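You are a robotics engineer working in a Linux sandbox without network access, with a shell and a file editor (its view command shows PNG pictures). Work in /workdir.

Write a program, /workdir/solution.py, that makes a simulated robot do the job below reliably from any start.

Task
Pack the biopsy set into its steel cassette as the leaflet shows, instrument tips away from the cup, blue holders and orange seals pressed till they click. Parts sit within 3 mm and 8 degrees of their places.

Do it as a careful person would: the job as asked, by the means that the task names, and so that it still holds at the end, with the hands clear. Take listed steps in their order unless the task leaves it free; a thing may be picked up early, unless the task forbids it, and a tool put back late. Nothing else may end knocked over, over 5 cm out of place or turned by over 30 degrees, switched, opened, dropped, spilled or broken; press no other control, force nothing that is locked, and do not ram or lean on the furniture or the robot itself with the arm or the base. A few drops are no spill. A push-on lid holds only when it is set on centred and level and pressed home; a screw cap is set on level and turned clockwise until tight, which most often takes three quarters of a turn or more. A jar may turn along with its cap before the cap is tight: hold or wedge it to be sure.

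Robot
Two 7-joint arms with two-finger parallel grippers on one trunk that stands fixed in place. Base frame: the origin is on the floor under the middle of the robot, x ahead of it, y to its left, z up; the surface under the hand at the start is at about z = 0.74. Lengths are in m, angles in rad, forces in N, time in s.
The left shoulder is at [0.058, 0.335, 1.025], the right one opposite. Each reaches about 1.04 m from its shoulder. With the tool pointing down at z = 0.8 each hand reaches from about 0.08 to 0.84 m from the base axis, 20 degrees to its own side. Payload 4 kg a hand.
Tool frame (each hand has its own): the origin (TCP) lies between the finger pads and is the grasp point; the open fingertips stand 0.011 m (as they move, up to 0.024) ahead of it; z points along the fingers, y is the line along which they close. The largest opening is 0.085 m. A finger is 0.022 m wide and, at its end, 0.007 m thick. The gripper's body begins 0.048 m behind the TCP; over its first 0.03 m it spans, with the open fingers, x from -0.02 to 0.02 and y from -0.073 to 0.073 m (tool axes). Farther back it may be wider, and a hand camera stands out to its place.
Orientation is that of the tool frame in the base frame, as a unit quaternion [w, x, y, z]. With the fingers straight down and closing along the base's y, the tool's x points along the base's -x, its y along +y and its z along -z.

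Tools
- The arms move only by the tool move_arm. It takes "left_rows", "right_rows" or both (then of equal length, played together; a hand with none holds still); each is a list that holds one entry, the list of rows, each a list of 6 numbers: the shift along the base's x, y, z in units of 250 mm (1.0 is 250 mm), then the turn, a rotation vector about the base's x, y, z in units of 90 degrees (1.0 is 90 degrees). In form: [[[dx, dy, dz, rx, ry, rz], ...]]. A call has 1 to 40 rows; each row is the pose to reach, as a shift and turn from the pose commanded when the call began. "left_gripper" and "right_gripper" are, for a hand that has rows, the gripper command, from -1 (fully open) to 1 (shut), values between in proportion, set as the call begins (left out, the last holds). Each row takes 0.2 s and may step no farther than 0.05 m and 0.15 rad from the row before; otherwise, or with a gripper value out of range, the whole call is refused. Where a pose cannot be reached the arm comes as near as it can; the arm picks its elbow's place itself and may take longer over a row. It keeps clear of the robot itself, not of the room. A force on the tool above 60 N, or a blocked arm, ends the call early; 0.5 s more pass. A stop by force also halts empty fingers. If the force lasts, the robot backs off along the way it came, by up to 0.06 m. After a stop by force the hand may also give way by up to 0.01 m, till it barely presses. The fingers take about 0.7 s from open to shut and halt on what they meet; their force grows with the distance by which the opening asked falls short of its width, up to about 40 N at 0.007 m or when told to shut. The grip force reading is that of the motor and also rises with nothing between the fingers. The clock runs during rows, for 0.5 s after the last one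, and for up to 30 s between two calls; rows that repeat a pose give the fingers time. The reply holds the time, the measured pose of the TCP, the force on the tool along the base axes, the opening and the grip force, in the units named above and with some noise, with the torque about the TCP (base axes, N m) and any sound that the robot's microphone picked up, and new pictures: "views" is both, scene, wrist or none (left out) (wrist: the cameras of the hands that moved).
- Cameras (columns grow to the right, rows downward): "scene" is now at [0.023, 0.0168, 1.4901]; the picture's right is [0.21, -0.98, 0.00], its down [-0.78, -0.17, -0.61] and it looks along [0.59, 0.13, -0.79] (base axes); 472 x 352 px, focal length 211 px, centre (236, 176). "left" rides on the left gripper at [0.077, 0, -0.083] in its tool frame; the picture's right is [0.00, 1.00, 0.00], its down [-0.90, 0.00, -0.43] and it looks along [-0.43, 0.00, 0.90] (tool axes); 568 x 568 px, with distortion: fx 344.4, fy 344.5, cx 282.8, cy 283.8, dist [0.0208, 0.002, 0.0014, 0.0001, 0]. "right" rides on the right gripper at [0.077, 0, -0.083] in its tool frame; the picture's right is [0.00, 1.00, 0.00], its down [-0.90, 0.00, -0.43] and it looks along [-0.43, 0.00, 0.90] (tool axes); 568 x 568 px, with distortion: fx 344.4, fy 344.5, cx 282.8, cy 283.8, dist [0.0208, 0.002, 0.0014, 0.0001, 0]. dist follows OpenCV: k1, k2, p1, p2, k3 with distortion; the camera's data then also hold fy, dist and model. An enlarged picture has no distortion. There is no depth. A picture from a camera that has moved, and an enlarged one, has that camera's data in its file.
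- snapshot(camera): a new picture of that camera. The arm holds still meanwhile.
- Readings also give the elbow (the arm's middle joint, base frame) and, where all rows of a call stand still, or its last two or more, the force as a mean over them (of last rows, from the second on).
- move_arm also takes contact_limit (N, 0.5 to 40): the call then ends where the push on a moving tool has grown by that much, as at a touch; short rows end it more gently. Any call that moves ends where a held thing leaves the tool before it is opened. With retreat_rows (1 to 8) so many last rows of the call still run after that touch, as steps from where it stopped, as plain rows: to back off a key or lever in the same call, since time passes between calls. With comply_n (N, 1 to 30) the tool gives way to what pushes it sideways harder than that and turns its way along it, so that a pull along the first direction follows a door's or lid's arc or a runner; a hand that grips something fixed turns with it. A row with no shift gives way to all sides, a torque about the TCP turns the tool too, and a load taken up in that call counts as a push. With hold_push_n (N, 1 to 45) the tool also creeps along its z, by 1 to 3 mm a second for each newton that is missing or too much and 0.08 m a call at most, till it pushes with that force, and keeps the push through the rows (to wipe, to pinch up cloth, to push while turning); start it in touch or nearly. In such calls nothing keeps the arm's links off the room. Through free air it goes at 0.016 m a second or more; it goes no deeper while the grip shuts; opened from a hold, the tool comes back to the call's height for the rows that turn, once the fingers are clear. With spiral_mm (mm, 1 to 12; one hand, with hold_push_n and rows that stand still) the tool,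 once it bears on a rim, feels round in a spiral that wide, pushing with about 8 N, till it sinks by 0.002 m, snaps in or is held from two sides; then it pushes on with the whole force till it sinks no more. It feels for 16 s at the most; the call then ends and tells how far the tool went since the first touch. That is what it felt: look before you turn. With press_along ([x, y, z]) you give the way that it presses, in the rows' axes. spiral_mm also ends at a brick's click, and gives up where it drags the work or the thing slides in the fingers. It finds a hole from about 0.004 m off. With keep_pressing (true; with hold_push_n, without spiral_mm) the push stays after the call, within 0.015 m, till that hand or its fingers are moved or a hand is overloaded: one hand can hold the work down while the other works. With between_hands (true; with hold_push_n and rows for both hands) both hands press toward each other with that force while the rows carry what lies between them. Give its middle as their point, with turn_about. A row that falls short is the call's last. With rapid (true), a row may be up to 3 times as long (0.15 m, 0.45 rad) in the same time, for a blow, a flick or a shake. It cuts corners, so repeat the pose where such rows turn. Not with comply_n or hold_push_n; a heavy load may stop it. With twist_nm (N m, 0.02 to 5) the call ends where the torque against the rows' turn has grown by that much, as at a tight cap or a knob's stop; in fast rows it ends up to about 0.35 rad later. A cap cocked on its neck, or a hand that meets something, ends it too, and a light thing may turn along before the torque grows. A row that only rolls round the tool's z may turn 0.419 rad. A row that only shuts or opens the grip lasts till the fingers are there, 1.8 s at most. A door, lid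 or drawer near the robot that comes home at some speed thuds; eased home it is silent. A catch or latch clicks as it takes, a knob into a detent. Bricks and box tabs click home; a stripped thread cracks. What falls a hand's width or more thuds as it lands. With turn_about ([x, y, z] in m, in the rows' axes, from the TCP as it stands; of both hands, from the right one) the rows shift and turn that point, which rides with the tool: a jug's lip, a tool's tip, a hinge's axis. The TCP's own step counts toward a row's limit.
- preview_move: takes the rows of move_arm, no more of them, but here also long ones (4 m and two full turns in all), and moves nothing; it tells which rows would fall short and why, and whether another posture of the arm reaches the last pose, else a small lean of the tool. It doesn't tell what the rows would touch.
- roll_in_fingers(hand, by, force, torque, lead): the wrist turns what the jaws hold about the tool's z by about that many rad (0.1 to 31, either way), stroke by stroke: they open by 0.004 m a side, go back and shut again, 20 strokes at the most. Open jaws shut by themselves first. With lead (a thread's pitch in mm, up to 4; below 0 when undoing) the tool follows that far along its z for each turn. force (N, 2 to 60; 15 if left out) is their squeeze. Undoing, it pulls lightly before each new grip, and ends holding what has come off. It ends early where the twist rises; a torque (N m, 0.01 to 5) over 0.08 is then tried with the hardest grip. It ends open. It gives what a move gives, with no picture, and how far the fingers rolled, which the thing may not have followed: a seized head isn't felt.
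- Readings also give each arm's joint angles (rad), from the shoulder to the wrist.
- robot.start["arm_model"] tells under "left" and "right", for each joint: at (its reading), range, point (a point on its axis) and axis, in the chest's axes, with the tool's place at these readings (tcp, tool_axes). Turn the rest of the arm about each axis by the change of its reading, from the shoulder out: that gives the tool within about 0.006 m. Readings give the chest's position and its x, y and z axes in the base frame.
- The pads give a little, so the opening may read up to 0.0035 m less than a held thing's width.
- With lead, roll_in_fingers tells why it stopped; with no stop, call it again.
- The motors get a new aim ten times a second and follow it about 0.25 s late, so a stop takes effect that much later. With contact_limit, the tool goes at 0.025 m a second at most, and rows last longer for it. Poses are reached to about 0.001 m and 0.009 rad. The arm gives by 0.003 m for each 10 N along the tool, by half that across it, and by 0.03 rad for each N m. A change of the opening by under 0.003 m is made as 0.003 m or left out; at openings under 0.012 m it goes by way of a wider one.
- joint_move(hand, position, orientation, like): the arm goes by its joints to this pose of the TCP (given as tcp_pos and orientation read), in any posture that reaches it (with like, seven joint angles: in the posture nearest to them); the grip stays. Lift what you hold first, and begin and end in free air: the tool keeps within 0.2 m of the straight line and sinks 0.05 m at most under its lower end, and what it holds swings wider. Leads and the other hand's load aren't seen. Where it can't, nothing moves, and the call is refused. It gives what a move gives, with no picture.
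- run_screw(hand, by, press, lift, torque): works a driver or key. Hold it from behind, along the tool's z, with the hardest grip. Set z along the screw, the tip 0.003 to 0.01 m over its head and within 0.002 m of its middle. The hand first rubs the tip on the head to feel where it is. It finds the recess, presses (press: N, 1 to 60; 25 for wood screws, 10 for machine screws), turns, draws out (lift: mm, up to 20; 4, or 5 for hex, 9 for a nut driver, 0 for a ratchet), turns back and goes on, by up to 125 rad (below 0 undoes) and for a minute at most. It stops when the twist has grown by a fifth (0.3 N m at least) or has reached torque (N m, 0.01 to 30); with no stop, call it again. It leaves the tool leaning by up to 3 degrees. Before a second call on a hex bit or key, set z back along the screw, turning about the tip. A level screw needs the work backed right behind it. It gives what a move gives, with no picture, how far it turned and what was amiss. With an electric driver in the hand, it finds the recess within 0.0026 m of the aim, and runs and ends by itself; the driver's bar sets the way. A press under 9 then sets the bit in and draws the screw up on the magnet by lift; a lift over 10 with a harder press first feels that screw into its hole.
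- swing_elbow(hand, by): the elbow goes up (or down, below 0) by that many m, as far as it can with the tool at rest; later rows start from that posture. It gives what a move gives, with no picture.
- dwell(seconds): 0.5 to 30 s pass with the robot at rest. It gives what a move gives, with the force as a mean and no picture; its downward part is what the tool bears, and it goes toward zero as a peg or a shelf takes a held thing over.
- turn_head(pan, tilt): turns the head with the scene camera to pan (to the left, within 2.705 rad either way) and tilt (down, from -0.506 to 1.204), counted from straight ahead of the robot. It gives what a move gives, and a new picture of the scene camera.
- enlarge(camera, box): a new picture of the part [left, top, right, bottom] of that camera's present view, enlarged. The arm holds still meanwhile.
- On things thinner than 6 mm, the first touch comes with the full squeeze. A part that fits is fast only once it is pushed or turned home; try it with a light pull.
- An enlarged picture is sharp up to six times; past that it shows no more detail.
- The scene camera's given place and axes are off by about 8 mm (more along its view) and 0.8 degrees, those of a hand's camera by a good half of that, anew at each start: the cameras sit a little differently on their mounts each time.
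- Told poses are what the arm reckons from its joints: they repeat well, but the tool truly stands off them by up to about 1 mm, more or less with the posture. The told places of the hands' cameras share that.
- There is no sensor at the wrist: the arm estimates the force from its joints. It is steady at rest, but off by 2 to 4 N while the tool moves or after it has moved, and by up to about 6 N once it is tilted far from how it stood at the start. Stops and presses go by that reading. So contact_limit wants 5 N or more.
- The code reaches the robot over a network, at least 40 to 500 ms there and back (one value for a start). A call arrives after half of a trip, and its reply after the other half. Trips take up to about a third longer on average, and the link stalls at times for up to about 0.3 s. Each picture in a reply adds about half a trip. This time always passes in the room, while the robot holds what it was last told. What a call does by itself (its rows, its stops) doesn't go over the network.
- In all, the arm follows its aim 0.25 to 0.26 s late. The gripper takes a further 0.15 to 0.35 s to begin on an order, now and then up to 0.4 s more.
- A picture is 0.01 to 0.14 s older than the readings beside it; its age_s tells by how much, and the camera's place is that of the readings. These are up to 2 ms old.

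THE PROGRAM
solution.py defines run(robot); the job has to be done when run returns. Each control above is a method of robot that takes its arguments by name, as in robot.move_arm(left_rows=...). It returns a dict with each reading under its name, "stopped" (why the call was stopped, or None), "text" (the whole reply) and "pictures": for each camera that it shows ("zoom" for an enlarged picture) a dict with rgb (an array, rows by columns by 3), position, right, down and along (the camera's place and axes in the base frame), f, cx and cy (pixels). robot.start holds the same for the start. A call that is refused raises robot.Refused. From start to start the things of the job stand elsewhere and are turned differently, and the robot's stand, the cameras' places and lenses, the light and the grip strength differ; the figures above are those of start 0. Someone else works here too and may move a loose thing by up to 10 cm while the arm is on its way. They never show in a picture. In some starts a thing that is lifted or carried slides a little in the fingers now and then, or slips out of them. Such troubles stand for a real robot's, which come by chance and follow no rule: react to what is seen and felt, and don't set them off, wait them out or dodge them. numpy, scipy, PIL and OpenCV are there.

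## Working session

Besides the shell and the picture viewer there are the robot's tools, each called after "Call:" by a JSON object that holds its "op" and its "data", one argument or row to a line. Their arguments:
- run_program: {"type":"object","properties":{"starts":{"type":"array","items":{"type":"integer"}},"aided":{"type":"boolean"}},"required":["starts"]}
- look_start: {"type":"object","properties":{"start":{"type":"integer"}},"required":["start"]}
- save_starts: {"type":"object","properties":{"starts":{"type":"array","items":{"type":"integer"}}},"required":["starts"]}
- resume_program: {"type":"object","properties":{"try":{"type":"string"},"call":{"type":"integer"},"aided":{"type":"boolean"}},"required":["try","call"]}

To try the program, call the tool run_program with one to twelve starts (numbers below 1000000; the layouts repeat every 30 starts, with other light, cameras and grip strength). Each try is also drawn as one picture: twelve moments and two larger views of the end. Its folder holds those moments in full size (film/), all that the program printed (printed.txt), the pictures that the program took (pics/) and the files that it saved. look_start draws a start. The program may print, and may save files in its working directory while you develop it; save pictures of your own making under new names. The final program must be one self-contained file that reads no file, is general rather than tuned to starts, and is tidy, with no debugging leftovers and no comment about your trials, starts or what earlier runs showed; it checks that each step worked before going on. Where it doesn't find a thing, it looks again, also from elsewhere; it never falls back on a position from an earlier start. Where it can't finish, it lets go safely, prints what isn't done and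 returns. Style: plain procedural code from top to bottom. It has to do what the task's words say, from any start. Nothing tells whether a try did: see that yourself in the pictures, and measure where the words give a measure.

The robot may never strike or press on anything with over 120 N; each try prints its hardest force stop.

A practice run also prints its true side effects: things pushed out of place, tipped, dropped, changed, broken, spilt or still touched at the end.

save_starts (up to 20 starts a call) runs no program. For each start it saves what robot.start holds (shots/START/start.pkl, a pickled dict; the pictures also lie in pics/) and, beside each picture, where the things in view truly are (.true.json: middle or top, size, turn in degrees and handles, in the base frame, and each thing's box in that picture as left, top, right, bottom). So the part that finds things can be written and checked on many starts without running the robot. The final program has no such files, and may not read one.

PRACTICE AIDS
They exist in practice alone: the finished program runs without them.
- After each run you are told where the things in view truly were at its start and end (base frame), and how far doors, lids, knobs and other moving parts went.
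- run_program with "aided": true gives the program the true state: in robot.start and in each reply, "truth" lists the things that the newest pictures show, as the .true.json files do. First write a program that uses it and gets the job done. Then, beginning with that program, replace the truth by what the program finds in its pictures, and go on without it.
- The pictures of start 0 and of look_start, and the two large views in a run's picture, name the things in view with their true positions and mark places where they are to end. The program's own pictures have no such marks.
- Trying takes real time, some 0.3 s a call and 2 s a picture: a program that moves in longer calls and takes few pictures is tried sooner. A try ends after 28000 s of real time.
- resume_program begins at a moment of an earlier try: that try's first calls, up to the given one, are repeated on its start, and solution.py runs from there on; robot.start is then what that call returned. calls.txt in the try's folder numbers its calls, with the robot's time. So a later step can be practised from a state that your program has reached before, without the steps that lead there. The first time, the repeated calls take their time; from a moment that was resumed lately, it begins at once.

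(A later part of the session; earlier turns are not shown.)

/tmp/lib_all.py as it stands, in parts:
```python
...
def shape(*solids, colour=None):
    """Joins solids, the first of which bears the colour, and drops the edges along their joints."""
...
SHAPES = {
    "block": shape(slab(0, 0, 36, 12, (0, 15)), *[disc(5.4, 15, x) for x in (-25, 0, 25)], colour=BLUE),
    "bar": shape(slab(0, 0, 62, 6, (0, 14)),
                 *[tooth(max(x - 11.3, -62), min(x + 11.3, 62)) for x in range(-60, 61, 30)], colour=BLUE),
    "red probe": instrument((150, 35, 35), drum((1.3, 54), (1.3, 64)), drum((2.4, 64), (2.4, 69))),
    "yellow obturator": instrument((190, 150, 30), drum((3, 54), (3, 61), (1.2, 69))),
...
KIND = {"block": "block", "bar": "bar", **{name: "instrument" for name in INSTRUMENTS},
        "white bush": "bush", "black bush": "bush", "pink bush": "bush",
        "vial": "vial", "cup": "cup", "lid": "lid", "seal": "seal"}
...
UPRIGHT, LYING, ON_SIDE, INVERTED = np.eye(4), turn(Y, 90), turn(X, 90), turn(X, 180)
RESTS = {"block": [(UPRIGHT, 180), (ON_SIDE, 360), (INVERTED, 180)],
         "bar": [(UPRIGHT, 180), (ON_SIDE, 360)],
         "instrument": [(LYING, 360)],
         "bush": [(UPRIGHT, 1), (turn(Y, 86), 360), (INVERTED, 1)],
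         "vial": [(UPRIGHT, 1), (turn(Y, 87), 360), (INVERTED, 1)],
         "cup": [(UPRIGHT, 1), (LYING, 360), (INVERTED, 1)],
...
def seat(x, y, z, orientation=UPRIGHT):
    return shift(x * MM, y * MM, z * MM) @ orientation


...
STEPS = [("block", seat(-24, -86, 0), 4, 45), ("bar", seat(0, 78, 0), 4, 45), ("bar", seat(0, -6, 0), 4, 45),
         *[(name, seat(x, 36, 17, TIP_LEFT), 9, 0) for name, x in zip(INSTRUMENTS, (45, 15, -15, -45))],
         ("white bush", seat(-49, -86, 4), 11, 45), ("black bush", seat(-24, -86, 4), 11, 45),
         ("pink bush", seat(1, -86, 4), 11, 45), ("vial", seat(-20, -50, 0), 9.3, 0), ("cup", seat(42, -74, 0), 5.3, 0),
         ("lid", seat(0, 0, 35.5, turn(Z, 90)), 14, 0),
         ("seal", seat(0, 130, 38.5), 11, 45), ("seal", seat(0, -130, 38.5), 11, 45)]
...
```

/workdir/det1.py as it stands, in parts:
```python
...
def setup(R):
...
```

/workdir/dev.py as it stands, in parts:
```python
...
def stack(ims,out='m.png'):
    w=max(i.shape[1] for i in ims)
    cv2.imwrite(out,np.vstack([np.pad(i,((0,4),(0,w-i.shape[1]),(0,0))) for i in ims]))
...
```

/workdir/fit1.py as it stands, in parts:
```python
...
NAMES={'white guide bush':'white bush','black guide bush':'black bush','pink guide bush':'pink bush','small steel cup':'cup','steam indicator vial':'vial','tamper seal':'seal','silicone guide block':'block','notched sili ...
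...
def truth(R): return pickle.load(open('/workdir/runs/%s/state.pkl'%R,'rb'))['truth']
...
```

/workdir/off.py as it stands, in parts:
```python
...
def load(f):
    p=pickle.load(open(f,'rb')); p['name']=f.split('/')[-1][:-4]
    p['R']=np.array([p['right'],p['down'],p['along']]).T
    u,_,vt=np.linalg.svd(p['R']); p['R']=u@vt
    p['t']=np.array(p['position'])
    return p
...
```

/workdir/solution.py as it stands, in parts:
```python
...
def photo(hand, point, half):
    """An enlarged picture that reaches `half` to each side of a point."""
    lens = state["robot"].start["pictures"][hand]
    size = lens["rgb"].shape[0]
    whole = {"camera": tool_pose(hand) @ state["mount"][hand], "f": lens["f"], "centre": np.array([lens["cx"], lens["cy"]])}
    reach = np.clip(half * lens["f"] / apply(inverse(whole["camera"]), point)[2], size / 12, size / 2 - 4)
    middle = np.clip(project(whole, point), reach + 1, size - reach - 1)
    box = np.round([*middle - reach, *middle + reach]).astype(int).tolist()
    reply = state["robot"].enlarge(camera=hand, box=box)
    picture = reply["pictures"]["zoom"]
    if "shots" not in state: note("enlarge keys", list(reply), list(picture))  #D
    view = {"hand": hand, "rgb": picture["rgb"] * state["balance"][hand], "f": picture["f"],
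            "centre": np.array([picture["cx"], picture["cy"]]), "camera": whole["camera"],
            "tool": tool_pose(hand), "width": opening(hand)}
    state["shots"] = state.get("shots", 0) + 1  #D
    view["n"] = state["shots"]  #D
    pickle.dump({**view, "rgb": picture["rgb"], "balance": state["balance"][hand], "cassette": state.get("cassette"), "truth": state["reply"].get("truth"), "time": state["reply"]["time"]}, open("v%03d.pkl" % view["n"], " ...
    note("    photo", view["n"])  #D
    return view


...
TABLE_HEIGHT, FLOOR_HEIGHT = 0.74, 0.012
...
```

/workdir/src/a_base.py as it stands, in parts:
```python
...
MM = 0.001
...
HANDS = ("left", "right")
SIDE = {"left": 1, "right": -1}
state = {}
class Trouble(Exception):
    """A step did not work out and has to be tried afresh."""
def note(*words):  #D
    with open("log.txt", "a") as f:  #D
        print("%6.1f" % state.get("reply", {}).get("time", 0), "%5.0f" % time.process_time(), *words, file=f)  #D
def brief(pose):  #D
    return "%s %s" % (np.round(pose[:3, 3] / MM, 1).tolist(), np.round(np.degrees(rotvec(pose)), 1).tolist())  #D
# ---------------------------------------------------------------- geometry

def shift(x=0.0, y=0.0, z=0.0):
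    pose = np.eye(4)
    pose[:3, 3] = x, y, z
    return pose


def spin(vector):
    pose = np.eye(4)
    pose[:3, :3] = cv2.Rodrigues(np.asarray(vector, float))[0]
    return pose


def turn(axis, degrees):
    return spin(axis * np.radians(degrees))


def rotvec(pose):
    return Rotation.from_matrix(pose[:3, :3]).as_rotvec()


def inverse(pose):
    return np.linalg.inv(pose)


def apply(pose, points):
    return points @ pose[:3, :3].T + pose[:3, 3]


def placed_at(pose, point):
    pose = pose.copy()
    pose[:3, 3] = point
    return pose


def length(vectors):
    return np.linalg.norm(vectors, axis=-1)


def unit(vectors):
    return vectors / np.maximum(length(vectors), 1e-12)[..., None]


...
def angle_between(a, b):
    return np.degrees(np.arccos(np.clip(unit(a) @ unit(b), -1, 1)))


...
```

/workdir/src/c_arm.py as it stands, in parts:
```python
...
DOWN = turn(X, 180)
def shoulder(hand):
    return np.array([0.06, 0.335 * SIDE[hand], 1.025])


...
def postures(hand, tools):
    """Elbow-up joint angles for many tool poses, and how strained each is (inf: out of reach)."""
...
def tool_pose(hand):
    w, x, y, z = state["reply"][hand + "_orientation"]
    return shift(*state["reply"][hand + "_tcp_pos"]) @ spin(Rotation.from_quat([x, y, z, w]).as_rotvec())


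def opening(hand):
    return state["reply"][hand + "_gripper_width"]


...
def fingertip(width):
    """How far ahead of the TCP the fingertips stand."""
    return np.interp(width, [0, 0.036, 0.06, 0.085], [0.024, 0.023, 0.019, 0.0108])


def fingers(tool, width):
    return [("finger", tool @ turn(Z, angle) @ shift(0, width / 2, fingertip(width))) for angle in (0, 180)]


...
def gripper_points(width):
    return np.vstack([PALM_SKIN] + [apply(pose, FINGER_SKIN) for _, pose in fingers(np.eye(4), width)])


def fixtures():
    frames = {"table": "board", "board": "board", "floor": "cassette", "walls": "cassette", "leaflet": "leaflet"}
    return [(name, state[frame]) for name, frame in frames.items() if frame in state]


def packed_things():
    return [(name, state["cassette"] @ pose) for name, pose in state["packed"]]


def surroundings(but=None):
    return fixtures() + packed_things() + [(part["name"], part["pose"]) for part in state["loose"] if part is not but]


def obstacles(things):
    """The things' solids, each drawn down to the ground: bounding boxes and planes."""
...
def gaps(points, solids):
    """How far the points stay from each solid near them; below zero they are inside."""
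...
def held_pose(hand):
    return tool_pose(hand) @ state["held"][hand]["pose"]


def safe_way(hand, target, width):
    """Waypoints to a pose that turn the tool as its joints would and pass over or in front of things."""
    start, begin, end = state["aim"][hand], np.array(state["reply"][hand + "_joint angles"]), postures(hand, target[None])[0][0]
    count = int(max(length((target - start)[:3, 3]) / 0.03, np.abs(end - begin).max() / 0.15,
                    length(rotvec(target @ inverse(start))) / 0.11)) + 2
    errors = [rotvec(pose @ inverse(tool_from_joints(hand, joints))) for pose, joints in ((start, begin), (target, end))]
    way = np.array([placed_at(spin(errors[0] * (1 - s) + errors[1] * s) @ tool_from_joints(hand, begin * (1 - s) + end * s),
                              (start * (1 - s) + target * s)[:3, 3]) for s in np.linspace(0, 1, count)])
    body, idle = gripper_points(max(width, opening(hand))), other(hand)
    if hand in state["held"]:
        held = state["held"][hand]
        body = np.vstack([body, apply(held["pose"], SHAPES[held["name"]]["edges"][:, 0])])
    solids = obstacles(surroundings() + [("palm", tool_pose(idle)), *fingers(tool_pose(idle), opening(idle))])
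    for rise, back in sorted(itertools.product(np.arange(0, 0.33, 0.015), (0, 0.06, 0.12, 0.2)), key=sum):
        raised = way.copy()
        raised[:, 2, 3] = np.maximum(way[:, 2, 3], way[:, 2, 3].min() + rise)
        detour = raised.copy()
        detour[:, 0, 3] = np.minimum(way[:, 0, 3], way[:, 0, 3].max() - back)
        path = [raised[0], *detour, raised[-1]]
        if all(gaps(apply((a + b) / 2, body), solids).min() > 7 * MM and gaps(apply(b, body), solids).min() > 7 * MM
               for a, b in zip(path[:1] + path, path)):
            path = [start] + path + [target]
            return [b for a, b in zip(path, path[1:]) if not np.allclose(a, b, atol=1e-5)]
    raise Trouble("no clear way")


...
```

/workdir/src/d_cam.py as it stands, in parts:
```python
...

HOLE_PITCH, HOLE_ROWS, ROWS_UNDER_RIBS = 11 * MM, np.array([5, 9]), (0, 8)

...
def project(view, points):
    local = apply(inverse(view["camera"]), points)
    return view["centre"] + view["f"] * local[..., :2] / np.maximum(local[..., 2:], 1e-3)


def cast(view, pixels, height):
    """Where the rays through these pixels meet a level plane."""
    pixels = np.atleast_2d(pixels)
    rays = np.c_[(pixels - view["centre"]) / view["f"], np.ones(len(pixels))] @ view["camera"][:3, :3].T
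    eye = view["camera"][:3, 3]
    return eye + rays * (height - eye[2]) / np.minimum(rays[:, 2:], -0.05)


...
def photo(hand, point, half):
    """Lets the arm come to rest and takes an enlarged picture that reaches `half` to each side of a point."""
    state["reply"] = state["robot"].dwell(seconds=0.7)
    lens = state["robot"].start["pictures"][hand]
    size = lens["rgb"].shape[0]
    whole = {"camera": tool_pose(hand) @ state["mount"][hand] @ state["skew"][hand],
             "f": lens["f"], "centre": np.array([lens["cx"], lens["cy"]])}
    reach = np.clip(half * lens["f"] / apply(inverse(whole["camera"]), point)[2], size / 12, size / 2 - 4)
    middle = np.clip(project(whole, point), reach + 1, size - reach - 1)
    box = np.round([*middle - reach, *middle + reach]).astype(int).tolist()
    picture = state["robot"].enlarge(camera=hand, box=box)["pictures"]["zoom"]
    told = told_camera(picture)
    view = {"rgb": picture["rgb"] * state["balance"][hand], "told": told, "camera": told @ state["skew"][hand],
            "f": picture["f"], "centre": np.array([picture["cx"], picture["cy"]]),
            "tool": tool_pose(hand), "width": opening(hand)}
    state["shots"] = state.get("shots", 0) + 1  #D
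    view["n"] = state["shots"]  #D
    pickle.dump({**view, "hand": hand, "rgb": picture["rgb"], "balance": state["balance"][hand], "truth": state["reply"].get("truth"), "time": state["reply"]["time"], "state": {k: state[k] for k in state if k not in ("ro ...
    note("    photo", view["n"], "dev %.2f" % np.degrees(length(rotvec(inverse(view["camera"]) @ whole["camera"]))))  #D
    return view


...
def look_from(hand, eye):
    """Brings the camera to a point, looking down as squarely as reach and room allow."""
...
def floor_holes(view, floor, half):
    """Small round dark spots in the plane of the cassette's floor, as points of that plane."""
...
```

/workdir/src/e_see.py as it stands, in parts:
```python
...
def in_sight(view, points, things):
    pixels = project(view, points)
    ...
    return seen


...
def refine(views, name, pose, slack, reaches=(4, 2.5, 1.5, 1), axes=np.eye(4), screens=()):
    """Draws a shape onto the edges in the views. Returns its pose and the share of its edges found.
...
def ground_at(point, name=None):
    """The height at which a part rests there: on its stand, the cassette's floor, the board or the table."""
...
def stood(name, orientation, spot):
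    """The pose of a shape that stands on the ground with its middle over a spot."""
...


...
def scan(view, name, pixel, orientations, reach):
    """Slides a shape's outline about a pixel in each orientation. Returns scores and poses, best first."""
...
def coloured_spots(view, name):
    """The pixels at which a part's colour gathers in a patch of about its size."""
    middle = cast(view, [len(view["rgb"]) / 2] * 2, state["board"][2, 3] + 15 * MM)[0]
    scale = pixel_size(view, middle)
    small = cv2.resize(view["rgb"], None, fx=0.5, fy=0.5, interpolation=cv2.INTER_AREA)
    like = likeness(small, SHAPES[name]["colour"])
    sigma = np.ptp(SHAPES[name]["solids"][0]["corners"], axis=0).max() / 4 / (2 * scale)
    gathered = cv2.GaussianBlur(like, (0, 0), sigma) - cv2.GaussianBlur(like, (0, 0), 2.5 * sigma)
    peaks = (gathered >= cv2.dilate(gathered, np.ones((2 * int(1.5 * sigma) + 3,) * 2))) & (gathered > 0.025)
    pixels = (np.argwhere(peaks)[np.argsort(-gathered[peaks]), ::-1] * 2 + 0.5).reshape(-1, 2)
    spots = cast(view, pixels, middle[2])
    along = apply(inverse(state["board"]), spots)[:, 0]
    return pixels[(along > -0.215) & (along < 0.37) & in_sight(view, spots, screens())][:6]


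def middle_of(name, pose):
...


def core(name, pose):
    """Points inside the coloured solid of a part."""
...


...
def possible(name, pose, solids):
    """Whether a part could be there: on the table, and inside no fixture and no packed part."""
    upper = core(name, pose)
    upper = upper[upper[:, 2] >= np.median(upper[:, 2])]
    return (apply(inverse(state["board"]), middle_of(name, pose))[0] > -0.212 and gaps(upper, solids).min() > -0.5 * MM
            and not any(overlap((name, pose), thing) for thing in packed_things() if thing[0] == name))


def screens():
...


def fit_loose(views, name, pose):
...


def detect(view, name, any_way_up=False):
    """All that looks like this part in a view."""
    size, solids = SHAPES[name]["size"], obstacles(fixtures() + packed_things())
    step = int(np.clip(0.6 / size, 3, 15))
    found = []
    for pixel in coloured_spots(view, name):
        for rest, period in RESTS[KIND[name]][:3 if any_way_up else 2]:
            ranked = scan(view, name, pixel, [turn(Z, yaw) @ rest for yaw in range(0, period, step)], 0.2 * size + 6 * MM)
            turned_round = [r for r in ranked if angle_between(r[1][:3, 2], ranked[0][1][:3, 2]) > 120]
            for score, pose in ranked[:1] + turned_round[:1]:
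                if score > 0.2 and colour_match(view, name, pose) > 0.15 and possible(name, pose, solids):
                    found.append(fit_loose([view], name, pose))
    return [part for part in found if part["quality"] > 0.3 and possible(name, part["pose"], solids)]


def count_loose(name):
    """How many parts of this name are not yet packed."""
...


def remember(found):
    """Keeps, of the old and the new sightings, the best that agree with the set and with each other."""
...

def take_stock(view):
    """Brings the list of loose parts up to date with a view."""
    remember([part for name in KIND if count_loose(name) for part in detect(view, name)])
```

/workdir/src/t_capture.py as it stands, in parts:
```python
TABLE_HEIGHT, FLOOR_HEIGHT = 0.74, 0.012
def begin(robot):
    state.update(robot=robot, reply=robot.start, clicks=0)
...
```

View /workdir/m.png

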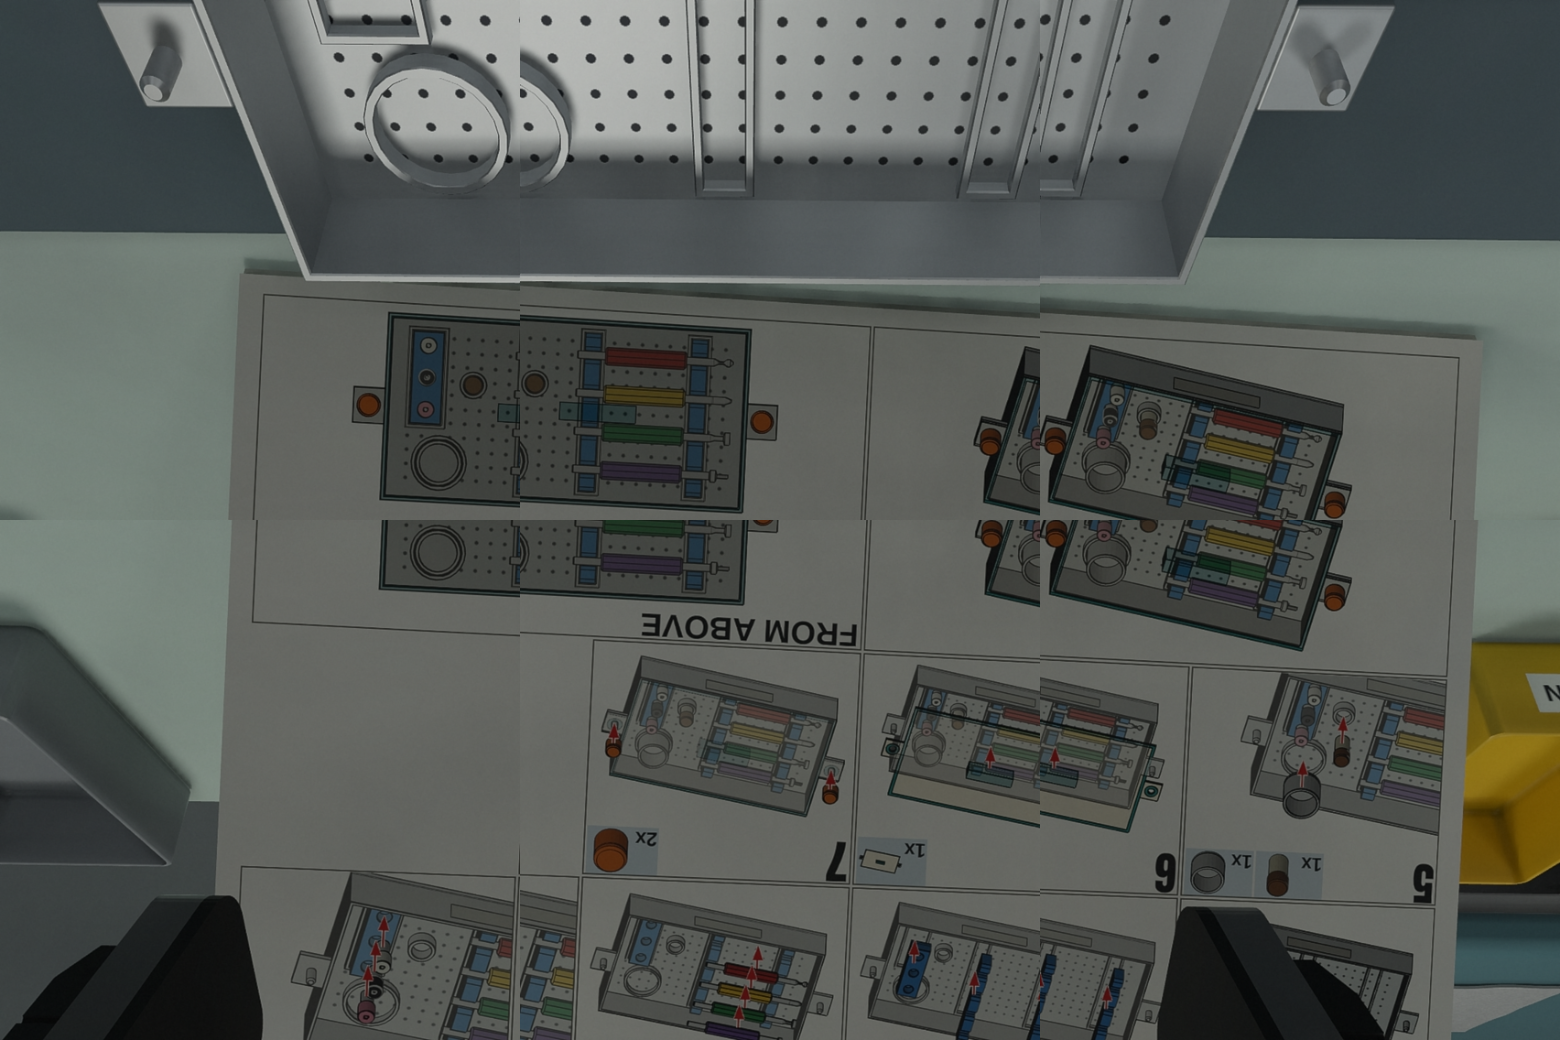

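```bash
cd /workdir; python3 - <<'E'
import json,glob
for s in range(10):
    T={}
    for f in glob.glob('shots/%d/pics/*.true.json'%s):
        d=json.load(open(f)); d=d if isinstance(d,list) else d.get('things',d)
        for t in d: T[(t['name'],tuple(t['centre']))]=t
    print(s,[(t['name'][:12],t['tilt']) for t in T.values() if t['tilt'] and t['name'] not in('ball probe','blunt obturator','tissue tamper','depth gauge')],[t['tilt'] for t in T.values() if 'cup' in t['name']], sorted(set(t['name'] for t in T.values())-{'ball probe','blunt obturator','tissue tamper','depth gauge','white guide bush','black guide bush','pink guide bush','small steel cup','steam indicator vial','tamper seal','silicone guide block','notched silicone bar','cassette lid','biopsy set board'}))
E
python3 - <<'E'
import re
p='/workdir/src/e_see.py'; s=open(p).read()
s=s.replace("upper = upper[upper[:, 2] >= np.median(upper[:, 2])]","upper = upper[upper[:, 2] >= np.percentile(upper[:, 2], 75)]")
s=s.replace("RESTS[KIND[name]][:3 if any_way_up else 2]",'RESTS[KIND[name]][:3 if any_way_up else 1 if name == "cup" else 2]')
s=s.replace("in_sight(view, spots, screens())][:6]",'in_sight(view, spots, screens())][:14 if name == "cup" else 6]')
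open(p,'w').write(s)
E
cd /workdir; (python3 det1.py 1 2 > /tmp/d1.txt &) ; python3 det1.py 7 9 > /tmp/d2.txt; sleep 5; cat /tmp/d1.txt /tmp/d2.txt
```

```text
0 [('notched sili', 90), ('notched sili', 90)] [0] []
1 [('black guide ', 86), ('notched sili', 76), ('notched sili', 90)] [0] []
2 [('notched sili', 91), ('notched sili', 90)] [0] []
3 [('notched sili', 90), ('notched sili', 91)] [0] []
4 [('notched sili', 90), ('notched sili', 90)] [0] []
5 [('notched sili', 90), ('notched sili', 90)] [0] []
6 [('notched sili', 90), ('notched sili', 90), ('tamper seal', 87)] [0] []
7 [('notched sili', 88)] [0] []
8 [('notched sili', 90), ('notched sili', 90)] [0] []
9 [('black guide ', 86), ('notched sili', 90), ('notched sili', 90)] [0] ['instrument cassette']
011_start1 22 s 122
   block 0.95 ok3.2 t1|0.72 BAD(103,250) t100;   bar 0.83 ok1.6 t91|0.69 ok5.1 t87|0.31 BAD(83,-256) t96;   purple gauge 0.60 ok2.1 t88;   green tamper 0.54 ok2.3 t88;   yellow obturator 0.74 ok2.3 t90;   red probe 0.60 ok2.8 t91;   white bush 0.92 ok1.0 t0|0.56 BAD(110,-306) t84;   black bush 0.79 ok0.6 t88|0.44 BAD(56,-185) t87;   pink bush 0.76 ok3.0 t0;   vial 0.84 ok1.5 t1;   cup 0.66 ok1.9 t1|0.32 BAD(27,-263) t1;   lid 0.69 ok3.1 t0;   seal 0.96 ok1.4 t1|0.91 ok2.4 t1|0.39 BAD(-96,273) t89;
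011_start2 23 s 122
   block 0.94 ok1.5 t1|0.54 BAD(36,342) t94;   bar 0.86 ok2.7 t91|0.84 ok2.4 t88;   purple gauge 0.62 ok3.3 t91;   green tamper 0.52 ok2.6 t86;   yellow obturator 0.71 ok3.9 t89;   red probe 0.60 ok2.5 t90;   white bush 0.82 ok2.4 t1|0.52 BAD(32,-116) t85;   black bush 0.83 ok1.9 t0|0.32 BAD(23,81) t0;   pink bush 0.79 ok2.6 t0;   vial 0.86 BAD(169,-264) t0;   cup 0.61 ok0.8 t0|0.39 BAD(60,-61) t1;   lid 0.70 ok1.5 t0;   seal 0.96 ok1.5 t0|0.93 ok2.5 t5|0.45 BAD(-95,277) t84;
011_start7 24 s 126
   block 0.95 ok3.0 t0|0.67 BAD(97,299) t98;   bar 0.88 ok1.4 t0|0.85 ok1.9 t88|0.30 BAD(106,-255) t91;   purple gauge 0.61 ok3.2 t90;   green tamper 0.53 ok2.6 t86;   yellow obturator 0.71 ok2.5 t90;   red probe 0.62 ok2.7 t90;   white bush 0.85 ok2.1 t0|0.70 BAD(-39,-58) t94;   black bush 0.72 ok2.8 t0|0.37 BAD(32,-3) t86;   pink bush 0.84 ok1.4 t0;   vial 0.90 ok2.8 t5;   cup 0.61 ok1.7 t0|0.43 BAD(62,-60) t2;   lid 0.70 ok1.4 t1;   seal 0.97 ok1.8 t1|0.96 ok2.9 t1|0.37 BAD(-51,272) t89;
011_start9 22 s 120
   block 0.95 ok1.8 t0|0.52 BAD(103,295) t88;   bar 0.86 ok1.0 t89|0.84 ok2.4 t90|0.32 BAD(85,-255) t96;   purple gauge 0.67 ok3.4 t90;   green tamper 0.50 ok3.1 t89;   yellow obturator 0.72 ok3.3 t90;   red probe 0.64 ok3.2 t92;   white bush 0.81 ok1.8 t0|0.62 BAD(-118,164) t4;   black bush 0.68 ok1.8 t87|0.39 BAD(-12,-321) t85;   pink bush 0.89 ok2.4 t0;   vial 0.80 ok0.9 t1;   cup 0.43 ok2.9 t0|0.35 BAD(135,-3) t1;   lid 0.69 ok1.3 t0;   seal 0.93 BAD(134,-348) t1|0.93 ok3.8 t0|0.44 BAD(-97,277) t85;
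```

```bash
cd /workdir
python3 - <<'E'
p='/workdir/src/d_cam.py'; s=open(p).read()
s=s.replace('''HOLE_PITCH, HOLE_ROWS,''','''TABLE_HEIGHT, FLOOR_HEIGHT = 0.74, 0.012
HOLE_PITCH, HOLE_ROWS,''')
s=s.replace('lens = state["robot"].start["pictures"][hand]\n    size = lens["rgb"].shape[0]','lens = state["lens"][hand]\n    size = len(lens["rgb"])')
s=s.replace('if k not in ("robot", "reply")}','if k not in ("robot", "reply", "lens")}')
s=s.replace('''    note("    photo", view["n"], "dev %.2f" % np.degrees(length(rotvec(inverse(view["camera"]) @ whole["camera"]))))  #D''','''    note("    photo", view["n"], hand)  #D''')
s=s.rstrip('\n')+'''


def sight_cassette(view):
    """Corrects the cassette's pose by the holes that a near view shows."""
    floor = state["cassette"]
    spots = floor_holes(view, floor, (0.064, 0.108))
    holes = np.round(spots / HOLE_PITCH) * HOLE_PITCH
    near = length(spots - holes) < 4 * MM
    holes, pixels = holes[near], project(view, apply(floor, spots[near]))

    def floor_for(x):
        return floor @ shift(*x[:3] * MM) @ turn(Z, x[3])

    def errors(x):
        return (apply(inverse(floor_for(x)), cast(view, pixels, floor_for(x)[2, 3])) - holes)[:, :2] / MM

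    if len(holes) >= 8:
        start = [*np.median(errors(np.zeros(4)), axis=0), 0, 0]
        x = least_squares(lambda x: np.r_[errors(x).ravel(), x * [0.02, 0.02, 0.15, 0.15]], start, loss="cauchy", f_scale=0.2).x
        agreeing = np.sum(length(errors(x)) < 0.35)
        note("    cassette", len(holes), agreeing, np.round(x, 2).tolist())  #D
        if agreeing >= max(8, len(holes) / 2):
            state["cassette"] = floor_for(x)


'''
open(p,'w').write(s)
p='/workdir/src/c_arm.py'; s=open(p).read()
s=s.replace('''            path = [start] + path + [target]
            return [b for a, b in zip(path, path[1:]) if not np.allclose(a, b, atol=1e-5)]''','''            way = [b for a, b in zip([start] + path, path) if not np.allclose(a, b, atol=1e-5)]
            return [raised[0]] * (rise > 0) + way + [raised[-1]] * 2 * (raised[-1, 2, 3] > target[2, 3] + MM) + [target]''')
s=s.replace('''    solids = obstacles(surroundings() + [("palm", tool_pose(idle)), *fingers(tool_pose(idle), opening(idle))])''','''    things = surroundings() + [("palm", tool_pose(idle)), *fingers(tool_pose(idle), opening(idle))]
    solids = obstacles(things + ([(state["held"][idle]["name"], held_pose(idle))] if idle in state["held"] else []))''')
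s=s.replace('''            return [raised[0]] * (rise > 0) + way + [raised[-1]] * 2 * (raised[-1, 2, 3] > target[2, 3] + MM) + [target]''','''            pauses = [[b] * 2 * int(b[2, 3] > a[2, 3] + 5 * MM) for a, b in ((start, raised[0]), (target, raised[-1]))]
            return pauses[0] + way + pauses[1] + [target]''')
open(p,'w').write(s)
p='/workdir/src/a_base.py'; s=open(p).read()
s=s.replace('''# ---------------------------------------------------------------- geometry''','''TRUE = {"white bush": "white guide bush", "black bush": "black guide bush", "pink bush": "pink guide bush", "cup": "small steel cup", "vial": "steam indicator vial", "seal": "tamper seal", "block": "silicone guide block", "bar": "notched silicone bar", "lid": "cassette lid", "purple gauge": "depth gauge", "red probe": "ball probe", "green tamper": "tissue tamper", "yellow obturator": "blunt obturator"}  #D
def versus(name, pose):  #D
    c = SHAPES[name]["corners"]  #D
    centre = apply(pose, (c.max(0) + c.min(0)) / 2)  #D
    ts = [t for t in state.get("truth") or [] if t["name"] == TRUE[name]]  #D
    if not ts: return ""  #D
    t = min(ts, key=lambda t: length(centre - t["centre"]))  #D
    return "TRUE est-true %s yaw %s tilt %s (est %.1f)" % (np.round((centre - t["centre"]) / MM, 1).tolist(), t["yaw"], t["tilt"], angle_between(pose[:3, 2], Z))  #D
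# ---------------------------------------------------------------- geometry''')
open(p,'w').write(s)
p='/workdir/src/d_cam.py'; s=open(p).read()
s=s.replace('''    picture = state["robot"].enlarge(camera=hand, box=box)["pictures"]["zoom"]
''','''    picture = state["robot"].enlarge(camera=hand, box=box)["pictures"]["zoom"]
''').replace('''    picture = state["robot"].enlarge(camera=hand, box=box)["pictures"]["zoom"]
''','''    reply = state["robot"].enlarge(camera=hand, box=box)
    state["truth"] = reply.get("truth")  #D
    picture = reply["pictures"]["zoom"]
''').replace('"truth": state["reply"].get("truth"), ','')
open(p,'w').write(s)
E
cat > src/f_find.py <<'E'
# ---------------------------------------------------------------- looking for parts

def look_round(hand, dx=0.0, dy=0.0):
    """Pictures of the table on a hand's side."""
    views = []
    for x, y in ((0.19, 0.13), (0.19, 0.4), (-0.11, 0.4), (-0.11, 0.13)):
        spot = apply(state["board"], np.array([x + dx, (y + dy) * SIDE[hand], 0]))
        look_from(hand, spot + [-0.06, 0, 0.38])
        views.append(photo(hand, spot, 0.21))
    return views


def find_leaflet(views):
    """Fits the leaflet's stand, which the hands have to keep clear of."""
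    face, best = apply(state["board"], np.array([0.32, 0, 0.088])), 0.15
    for view in views:
        if in_sight(view, face[None], [])[0]:
            pose = scan(view, "leaflet", project(view, face), [turn(Z, yaw) for yaw in range(-14, 15, 2)], 0.07)[0][1]
            pose, quality = refine(views, "leaflet", pose, (20, 20, 1, 0.1, 0.1, 3), reaches=(16, 10, 6, 3, 2))
            note("leaflet", "%.2f" % quality, brief(inverse(state["board"]) @ pose))  #D
            if quality > best and apply(inverse(state["board"]), pose[:3, 3])[0] > 0.185:
                state["leaflet"], best = pose, quality


def settle(views, part):
    """Where a fitted part is nearly level on even ground, sets it down exactly and fits it there again."""
    name, pose = part["name"], part["pose"]
    for rest, _ in RESTS[KIND[name]]:
        up, wanted = pose[2, :3], rest[2, :3] * [1, np.sign(pose[2, 1] + 1e-9), 1]
        if KIND[name] not in ("block", "bar", "lid"):
            wanted = np.r_[unit(up[:2] + 1e-9) * length(wanted[:2]), wanted[2]]
        level = stood(name, pose @ spin(np.cross(wanted, up)), middle_of(name, pose))
        if angle_between(up, wanted) < 7 and abs(middle_of(name, level) - middle_of(name, pose))[2] < 2.5 * MM:
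            level, quality = refine(views, name, level, (2, 2, 0.2, 0.1, 0.1, 2), reaches=(2, 1.2, 1), screens=screens())
            if quality > 0.85 * refine(views, name, pose, [0.1] * 6, reaches=(1,), screens=screens())[1]:
                part["pose"] = level
    return part


def examine(part):
    """Looks at a part's place from two sides. Returns the part with its exact pose, or None if it is gone."""
    name, spot = part["name"], middle_of(part["name"], part["pose"])
    hand = min(HANDS, key=lambda hand: length(spot - shoulder(hand)))
    ahead = unit((spot - shoulder(hand)) * [1, 1, 0])
    by_leaflet = apply(inverse(state["board"]), spot)[0] > 0.15
    eye = spot + (0.3 * Z - 0.05 * ahead if by_leaflet else 0.22 * Z - 0.02 * ahead)
    views = []
    for side, half in ((-1, 0.13), (1, 0.07)):
        look_from(hand, eye + 0.075 * side * np.cross(Z, ahead))
        views.append(photo(hand, spot, max(half, 0.6 * SHAPES[name]["size"])))
    guesses = [part] + [guess for view in views for guess in detect(view, name, any_way_up=True)]
    fits = [fit_loose(views, name, guess["pose"]) for guess in guesses
            if length(middle_of(name, guess["pose"]) - spot) < 0.025]
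    best = max(fits, key=lambda fit: fit["quality"])
    note("examine", name, " ".join("%.2f/%d" % (fit["quality"], angle_between(fit["pose"][:3, 2], Z)) for fit in fits), brief(best["pose"]), versus(name, best["pose"]))  #D
    forget(part)
    if best["quality"] < 0.4 or not possible(name, best["pose"], obstacles(fixtures() + packed_things())):
        state["refuted"].append((name, spot, part["quality"]))
        take_stock(views[0])
        return None
    best = settle(views, best)
    note("settled", brief(best["pose"]), versus(name, best["pose"]))  #D
    remember([{**best, "quality": 2}])
    take_stock(views[0], but=name)
    found = state["loose"][0]
    found["quality"] = best["quality"]
    return found


def locate(name):
    """Finds a loose part: where it was last seen, else round that place, else all over the table."""
    rounds = [(0, 0), (0.05, -0.13), (-0.03, 0.13)]
    while True:
        known = [part for part in state["loose"] if part["name"] == name]
        if known:
            part = max(known, key=lambda part: part["quality"] - 0.3 * part.get("failures", 0))
            found = examine(part)
            if found:
                return found
            if not any(other_part["name"] == name for other_part in state["loose"]):
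                spot = middle_of(name, part["pose"])
                hand = min(HANDS, key=lambda hand: length(spot - shoulder(hand)))
                look_from(hand, spot + [-0.06, 0, 0.36])
                take_stock(photo(hand, spot, 0.18), any_way_up=name)
        elif rounds:
            offsets = rounds.pop(0)
            for hand in HANDS:
                for view in look_round(hand, *offsets):
                    take_stock(view, any_way_up=name)
        else:
            raise Trouble("it is nowhere to be seen")


E
python3 - <<'E'
p='/workdir/src/e_see.py'; s=open(p).read()
i=s.index('def take_stock')
s=s[:i]+'''def forget(part):
    state["loose"] = [kept for kept in state["loose"] if kept is not part]


def take_stock(view, but=None, any_way_up=None):
    """Brings the list of loose parts up to date with a view; what it fails to show counts as doubtful."""
    for part in state["loose"]:
        if part["name"] != but and in_sight(view, core(part["name"], part["pose"]), screens()).mean() > 0.8:
            part["quality"] = max(0.2, fit_loose([view], part["name"], part["pose"])["quality"])
    remember([part for name in KIND if name != but and count_loose(name) for part in detect(view, name, name == any_way_up)])
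    note("stock", "; ".join("%s %.2f %s" % (p["name"], p["quality"], np.round(middle_of(p["name"], p["pose"]) / MM).astype(int).tolist()) for p in state["loose"]))  #D


'''
open(p,'w').write(s)
E
cat > src/g_plan.py <<'E'
# ---------------------------------------------------------------- choosing grips

FLAT_LEANS = (0, 8, 16, 24, 32, 40)
ROUND_LEANS = (0, 8, 16, 24, 32, 38, 52, 70, 90, 110, 128, 142)


def grip(frame, width, lean, x, z, cost=0.0, gives=False):
    """The tool in a part's frame: fingertips at (x, z) of a frame, closing along its y and leaning about it."""
    pose = frame @ shift(x * MM, 0, z * MM) @ turn(Y, -lean) @ DOWN @ shift(z=-fingertip(width * MM))
    return {"pose": pose, "width": width * MM, "cost": cost, "gives": gives}


def corner_drop(lean):
    """How far the corner of a leaning fingertip lies under its middle (mm)."""
    return 11 * abs(np.sin(np.radians(lean)))


def both_ways(leans):
    return sorted({sign * lean for lean in leans for sign in (-1, 1)})


def awkward(lean):
    """A slight lean that lifts the camera shows best where a held part is."""
    return min(((lean - 14) / 30) ** 2, 1.5)


def flat_grips(frame, width, bottom, rim):
    return [grip(frame, width, lean, 0, max(bottom, rim + 2 + corner_drop(lean)), awkward(lean)) for lean in both_ways(FLAT_LEANS)]


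def turning_grips(frame, width, radius, bottom, top, rim):
    """Grips from all round a section; the steep ones clear the seat's rim, the others the ground when it lies."""
    grips = []
    for lean in both_ways(ROUND_LEANS):
        x = -np.sign(lean) * max(corner_drop(90 - lean) + 1.5 - radius, -4)
        if abs(lean) <= 32:
            x, z = 0, max(bottom, rim + 2 + corner_drop(lean))
        elif abs(lean) <= 52:
            z = max(bottom, 2 + corner_drop(lean))
        else:
            z = min((bottom + top) / 2, top - 2 - corner_drop(lean) if abs(lean) >= 128 else top)
        grips.append(grip(frame, width, lean, x, z, awkward(lean)))
    return grips


ACROSS = turn(Z, 90)
GRIPS = {
    "block": flat_grips(UPRIGHT, 24, 6, 4) + turning_grips(ACROSS, 72, 12, 6, 15, 4),
    "bar": flat_grips(UPRIGHT, 12, 8, 4.5) + [
        grip(seat(45, 0, 11.5, turn(X, side)) @ turn(Z, 90 + 90 * way), 23, way * lean, 0, corner_drop(lean) - 4.8,
             lean / 60, gives=True) for side in (-90, 90) for way in (-1, 1) for lean in FLAT_LEANS],
    "instrument": [grip(LYING, 14, lean, 0, corner_drop(lean) / 2 - 3.5, awkward(lean)) for lean in both_ways(FLAT_LEANS)]
                  + [grip(LYING @ turn(Z, 180), 14, lean, 0, corner_drop(lean) / 2 - 3.5, awkward(lean)) for lean in both_ways(FLAT_LEANS)],
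    "bush": turning_grips(UPRIGHT, 13, 6.5, 17, 29, 11),
    "vial": turning_grips(UPRIGHT, 16, 8, 21, 32, 10),
    "cup": turning_grips(UPRIGHT, 36, 18, 10, 28, 5.3),
    "seal": turning_grips(UPRIGHT, 18, 9, 4.5, 17, 0),
    "lid": flat_grips(UPRIGHT, 14, 6, 3) + flat_grips(ACROSS, 60, 6, 3),
}
OPEN_TO_TAKE, OPEN_TO_LEAVE, DETOUR = 8 * MM, 4 * MM, 3.0
MEETINGS = [shift(0.5, 0, 0.88) @ turn(Z, yaw) @ turn(X, roll) for yaw in range(0, 360, 30) for roll in (-60, -45, -30, 30, 45, 60)]


def symmetries(name):
    return np.array([turn(Z, angle) for angle in range(0, 360, 180 if KIND[name] in ("block", "bar", "lid") else 15)])


def free_places(name, solids):
    """Poses on free, even ground in which a part can be set down to be gripped anew."""
    halo = np.array([turn(Z, angle)[:3, 0] * 0.018 for angle in range(0, 360, 45)])
    offsets = sorted(itertools.product(np.arange(-2, 3) * 0.02, repeat=2), key=length)
    places = []
    for x, y in ((-0.12, -0.21), (0.08, -0.21), (0.08, 0.21), (-0.05, -0.36), (0.05, 0.36)):
        for rest, period in RESTS[KIND[name]][:1 if KIND[name] in ("block", "bar") else 2]:
            for yaw, (dx, dy) in itertools.product(range(0, period, 45), offsets):
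                if places and places[-1][0] == (x, y, period, yaw):
                    continue
                pose = stood(name, turn(Z, yaw) @ rest, apply(state["board"], np.array([x + dx, y + dy, 0])))
                points = (apply(pose, SHAPES[name]["edges"][::9, 0])[:, None] + halo).reshape(-1, 3)
                ground = [ground_at(points[i]) for i in (*points.argmin(axis=0), *points.argmax(axis=0))]
                points[:, 2] = ground[0] + 2 * MM
                if np.ptp(ground) == 0 and gaps(points, solids).min() > MM:
                    places.append(((x, y, period, yaw), pose))
    return [pose for _, pose in places]


def crowding(tool, width, solids):
    """A cost for how near the gripper comes to things; inf where it would touch."""
    gap = gaps(apply(tool, gripper_points(width)), solids)
    return np.inf if gap.min() < 0.2 * MM else 2 * np.sum(np.maximum(1 - gap / (4 * MM), 0) ** 2)


def hands_clash(giver, giver_width, taker, taker_width):
    clouds = apply(giver, gripper_points(giver_width + OPEN_TO_TAKE)), apply(taker, gripper_points(taker_width + OPEN_TO_TAKE))
    return cKDTree(clouds[0]).query(clouds[1], distance_upper_bound=0.012)[0].min() < np.inf


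def plan(name, goal, part=None, holder=None):
    """The cheapest way to bring a resting or held part to its goal; with no goal, to any free place.

    It may lead over free places and, for a bar, from hand to hand. Returns its stops in order, each as
    (what to do, hand, number of the grip, pose of the part).
    """
    grips, turns, solids = list(GRIPS[KIND[name]]), symmetries(name), obstacles(surroundings(but=part))
    nodes = [("seat", goal)] if goal is not None else []
    if holder:
        held = state["held"][holder]
        grips[held["grip"]] = {**grips[held["grip"]], "pose": inverse(held["pose"])}
    else:
        nodes.append(("start", part["pose"]))
        for tilt in (-12, 12) if KIND[name] in ("block", "bar") else ():
            tilted = spin(part["pose"][:3, 0] * np.radians(tilt)) @ placed_at(part["pose"], 0) @ shift(*-SHAPES[name]["middle"])
            nodes.append(("askew", shift(*middle_of(name, part["pose"]) + 2.5 * MM * Z) @ tilted))
    nodes += [("place", pose) for pose in free_places(name, solids)] + [("meeting", pose) for pose in MEETINGS * (name == "bar")]
    roles, poses = np.array([role for role, _ in nodes]), np.array([pose for _, pose in nodes])
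    gives, meeting = np.array([g["gives"] for g in grips]), roles == "meeting"

    # The tables run over node, hand, grip and symmetry.
    tools = poses[:, None, None] @ turns[None, None] @ np.array([g["pose"] for g in grips])[None, :, None]
    cost = np.stack([postures(hand, tools.reshape(-1, 4, 4))[1].reshape(tools.shape[:3]) for hand in HANDS], axis=1)
    cost += np.array([g["cost"] for g in grips])[:, None] + DETOUR * (roles == "askew")[:, None, None, None]
    lowest = (tools[..., 2, :3] @ SHAPES["palm"]["corners"].T).min(axis=-1) + tools[..., 2, 3]
    cost += np.where((lowest < state["board"][2, 3] + 10 * MM) | (tools[..., 2, 2] > -0.3), np.inf, 0)[:, None]
    for h, hand in enumerate(HANDS):
        cost[meeting, h] += np.where(-tools[meeting][..., 1, 2] * SIDE[hand] > 0.3, 0, np.inf)
    cost[np.ix_(meeting, [0, 1], gives, [1])] = np.inf
    cannot_put = np.where(np.isin(roles, ("start", "askew"))[:, None] | np.outer(meeting, ~gives), np.inf, 0)[:, None]
    cannot_take = np.where((roles == "seat")[:, None] | np.outer(meeting, gives), np.inf, 0)[:, None]
    ends, checked = roles == ("place" if goal is None else "seat"), set()

    while True:
        put, take = cost.min(axis=3) + cannot_put, cost.min(axis=3) + cannot_take
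        carry = np.full(put.shape[1:], np.inf)
        for _ in range(5):
            leave = (take + carry).min(axis=2)
            onward = DETOUR + np.where(meeting[:, None], leave[:, ::-1], leave.min(axis=1, keepdims=True))
            onward[ends] = 0
            carry = (put + onward[:, :, None]).min(axis=0)
        route = []
        if holder:
            h, g = HANDS.index(holder), held["grip"]
            total = carry[h, g]
        else:
            totals = np.where(np.isin(roles, ("start", "askew"))[:, None, None], take + carry, np.inf)
            n, h, g = np.unravel_index(totals.argmin(), totals.shape)
            total, route = totals.min(), [("take", n, h, g)]
        if total == np.inf:
            raise Trouble("no grip reaches it")
        while True:
            n = (put[:, h, g] + onward[:, h]).argmin()
            route.append((roles[n], n, h, g))
            if ends[n]:
                break
            options = take[n] + carry + np.where(meeting[n] & (np.arange(2) == h), np.inf, 0)[:, None]
            h, g = np.unravel_index(options.argmin(), options.shape)
            route.append(("take", n, h, g))
        stops, settled = [], True
        for i, (action, n, h, g) in enumerate(route):
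            s = cost[n, h, g].argmin()
            stops.append((action, HANDS[h], g, poses[n] @ turns[s]))
            if (n, g, s) not in checked:
                checked.add((n, g, s))
                spare = OPEN_TO_LEAVE if action == "seat" else OPEN_TO_TAKE
                cost[n, :, g, s] += crowding(tools[n, g, s], grips[g]["width"] + spare, solids)
                settled = False
            if action == "take" and meeting[n]:
                giving = grips[route[i - 1][3]]
                if hands_clash(poses[n] @ giving["pose"], giving["width"], tools[n, g, s], grips[g]["width"]):
                    cost[meeting, :, g, s], settled = np.inf, False
        if settled:
            note("plan", name, "%.2f" % total, len(checked), [(a, hand, int(g), "%.1f" % cost[r[1], r[2], g].min(), brief(pose @ grips[g]["pose"] @ DOWN)) for (a, hand, g, pose), r in zip(stops, route)])  #D
            return stops


E
cat > plan1.py <<'E'
from det1 import *
def truepose(t):
    n=NAMES[t['name']]; c=np.array(t['centre'])
    if KIND[n]=='instrument': return n,placed_at(LYING,c-0.0075*X)
    if n=='bar': R=turn(Z,t['yaw']+90)@turn(X,t['tilt'])
    elif n=='block': R=turn(Z,t['yaw']+90)
    elif n=='lid': R=turn(Z,90)
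    else: R=turn(Z,t['yaw'])@turn(Y,t['tilt'])
    k=SHAPES[n]['corners']; return n,placed_at(R,c-apply(R,(k.max(0)+k.min(0))/2))
if __name__=='__main__':
  for s in map(int,sys.argv[1:]):
    R='011_start%d'%s; V=setup(R); state.update(loose=[],packed=[],refuted=[],held={})
    state['loose']=[dict(zip(('name','pose'),truepose(t)),quality=1) for t in truth(R) if t['name'] in NAMES]
    print(R,brief(state['board']),brief(inverse(state['board'])@state['leaflet']))
    for name,st,depth,push in STEPS:
        ps=[p for p in state['loose'] if p['name']==name]
        if ps:
            t0=time.time()
            try: plan(name,state['cassette']@st,ps[0])
            except Trouble as e: print('FAIL',name,e)
            if time.time()-t0>2: print('   %.1f s'%(time.time()-t0))
            forget(ps[0])
        state['packed'].append((name,st))
E
python3 plan1.py 1 2>&1 | cut -c1-420
```

```text
011_start1 [585.9, 0.9, 740.0] [0.0, 0.0, -0.2] [198.9, -23.1, -0.1] [0.0, -0.0, 0.6]
FAIL block no grip reaches it
plan bar 8.17 109 [('take', 'left', 26, '4.0', '[407.6, 295.5, 774.6] [-17.3, 20.4, 89.0]'), (np.str_('meeting'), 'left', 26, '0.5', '[453.1, 27.7, 903.9] [-20.7, 47.7, 149.0]'), ('take', 'right', 7, '0.4', '[491.7, -27.5, 896.1] [-1.9, -83.6, 139.0]'), (np.str_('seat'), 'right', 7, '0.3', '[659.6, 78.7, 784.3] [-0.0, -16.0, -0.2]')]
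plan bar 4.34 28 [('take', 'left', 11, '0.9', '[660.1, 211.5, 772.6] [-0.0, 0.0, -130.0]'), (np.str_('meeting'), 'left', 11, '0.0', '[545.0, 10.3, 899.2] [-60.0, 0.0, 0.0]'), ('take', 'right', 6, '0.1', '[496.7, -15.7, 907.3] [30.0, -7.8, -2.1]'), (np.str_('seat'), 'right', 6, '0.3', '[662.6, -5.3, 783.5] [-0.0, -8.0, -0.2]')]
plan purple gauge 1.20 88 [('take', 'right', 17, '1.1', '[506.2, 233.7, 784.9] [15.0, -8.0, -1.0]'), (np.str_('seat'), 'right', 17, '0.1', '[705.7, 33.3, 788.9] [-5.5, -18.0, 90.2]')]
plan green tamper 0.17 4 [('take', 'right', 17, '0.1', '[507.2, 164.7, 784.9] [15.0, -8.0, -1.0]'), (np.str_('seat'), 'right', 17, '0.1', '[675.7, 33.4, 788.9] [-5.5, -18.0, 90.2]')]
plan yellow obturator 0.13 3 [('take', 'right', 18, '0.1', '[504.0, 266.6, 785.0] [14.9, -15.9, -2.1]'), (np.str_('seat'), 'right', 18, '0.1', '[645.7, 30.2, 789.0] [0.8, -24.3, 90.8]')]
plan red probe 2.97 135 [('take', 'right', 16, '0.2', '[510.5, 193.9, 782.4] [30.0, 0.0, -0.0]'), (np.str_('seat'), 'right', 16, '2.7', '[621.0, 36.8, 789.1] [-0.0, -0.0, 89.8]')]
plan white bush 0.11 10 [('take', 'right', 12, '0.0', '[633.7, -269.3, 787.9] [0.3, -8.0, 5.0]'), (np.str_('seat'), 'right', 12, '0.1', '[613.4, -85.2, 796.4] [-0.0, -8.0, -0.2]')]
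FAIL black bush no grip reaches it
plan pink bush 0.16 18 [('take', 'right', 12, '0.1', '[388.3, 8.7, 779.9] [6.7, -6.0, 95.8]'), (np.str_('seat'), 'right', 12, '0.1', '[663.4, -85.3, 796.4] [-0.0, -8.0, -0.2]')]
plan vial 0.02 2 [('take', 'left', 13, '0.0', '[464.7, -236.1, 791.6] [-6.8, -15.0, -48.7]'), (np.str_('seat'), 'left', 13, '0.0', '[640.2, -46.0, 795.6] [-4.2, -15.6, -30.0]')]
plan cup 0.11 14 [('take', 'right', 12, '0.0', '[641.9, -189.9, 780.8] [1.2, -7.9, 17.0]'), (np.str_('seat'), 'right', 12, '0.1', '[704.5, -73.4, 784.8] [-0.0, -8.0, -0.2]')]
plan lid 0.14 2 [('take', 'right', 7, '0.1', '[502.0, -6.5, 786.2] [12.6, -12.6, 89.4]'), (np.str_('seat'), 'right', 7, '0.1', '[665.9, -5.8, 818.2] [12.5, -12.6, 89.2]')]
plan seal 1.75 50 [('take', 'right', 15, '1.1', '[823.7, -308.0, 767.3] [9.5, -31.0, 33.1]'), (np.str_('seat'), 'right', 15, '0.7', '[666.3, 118.2, 818.3] [25.0, -25.1, 87.3]')]
plan seal 0.39 50 [('take', 'right', 12, '0.3', '[528.6, -268.7, 775.3] [-3.1, -7.6, -43.9]'), (np.str_('seat'), 'right', 12, '0.1', '[663.3, -131.6, 818.3] [3.1, -7.6, 44.8]')]
```

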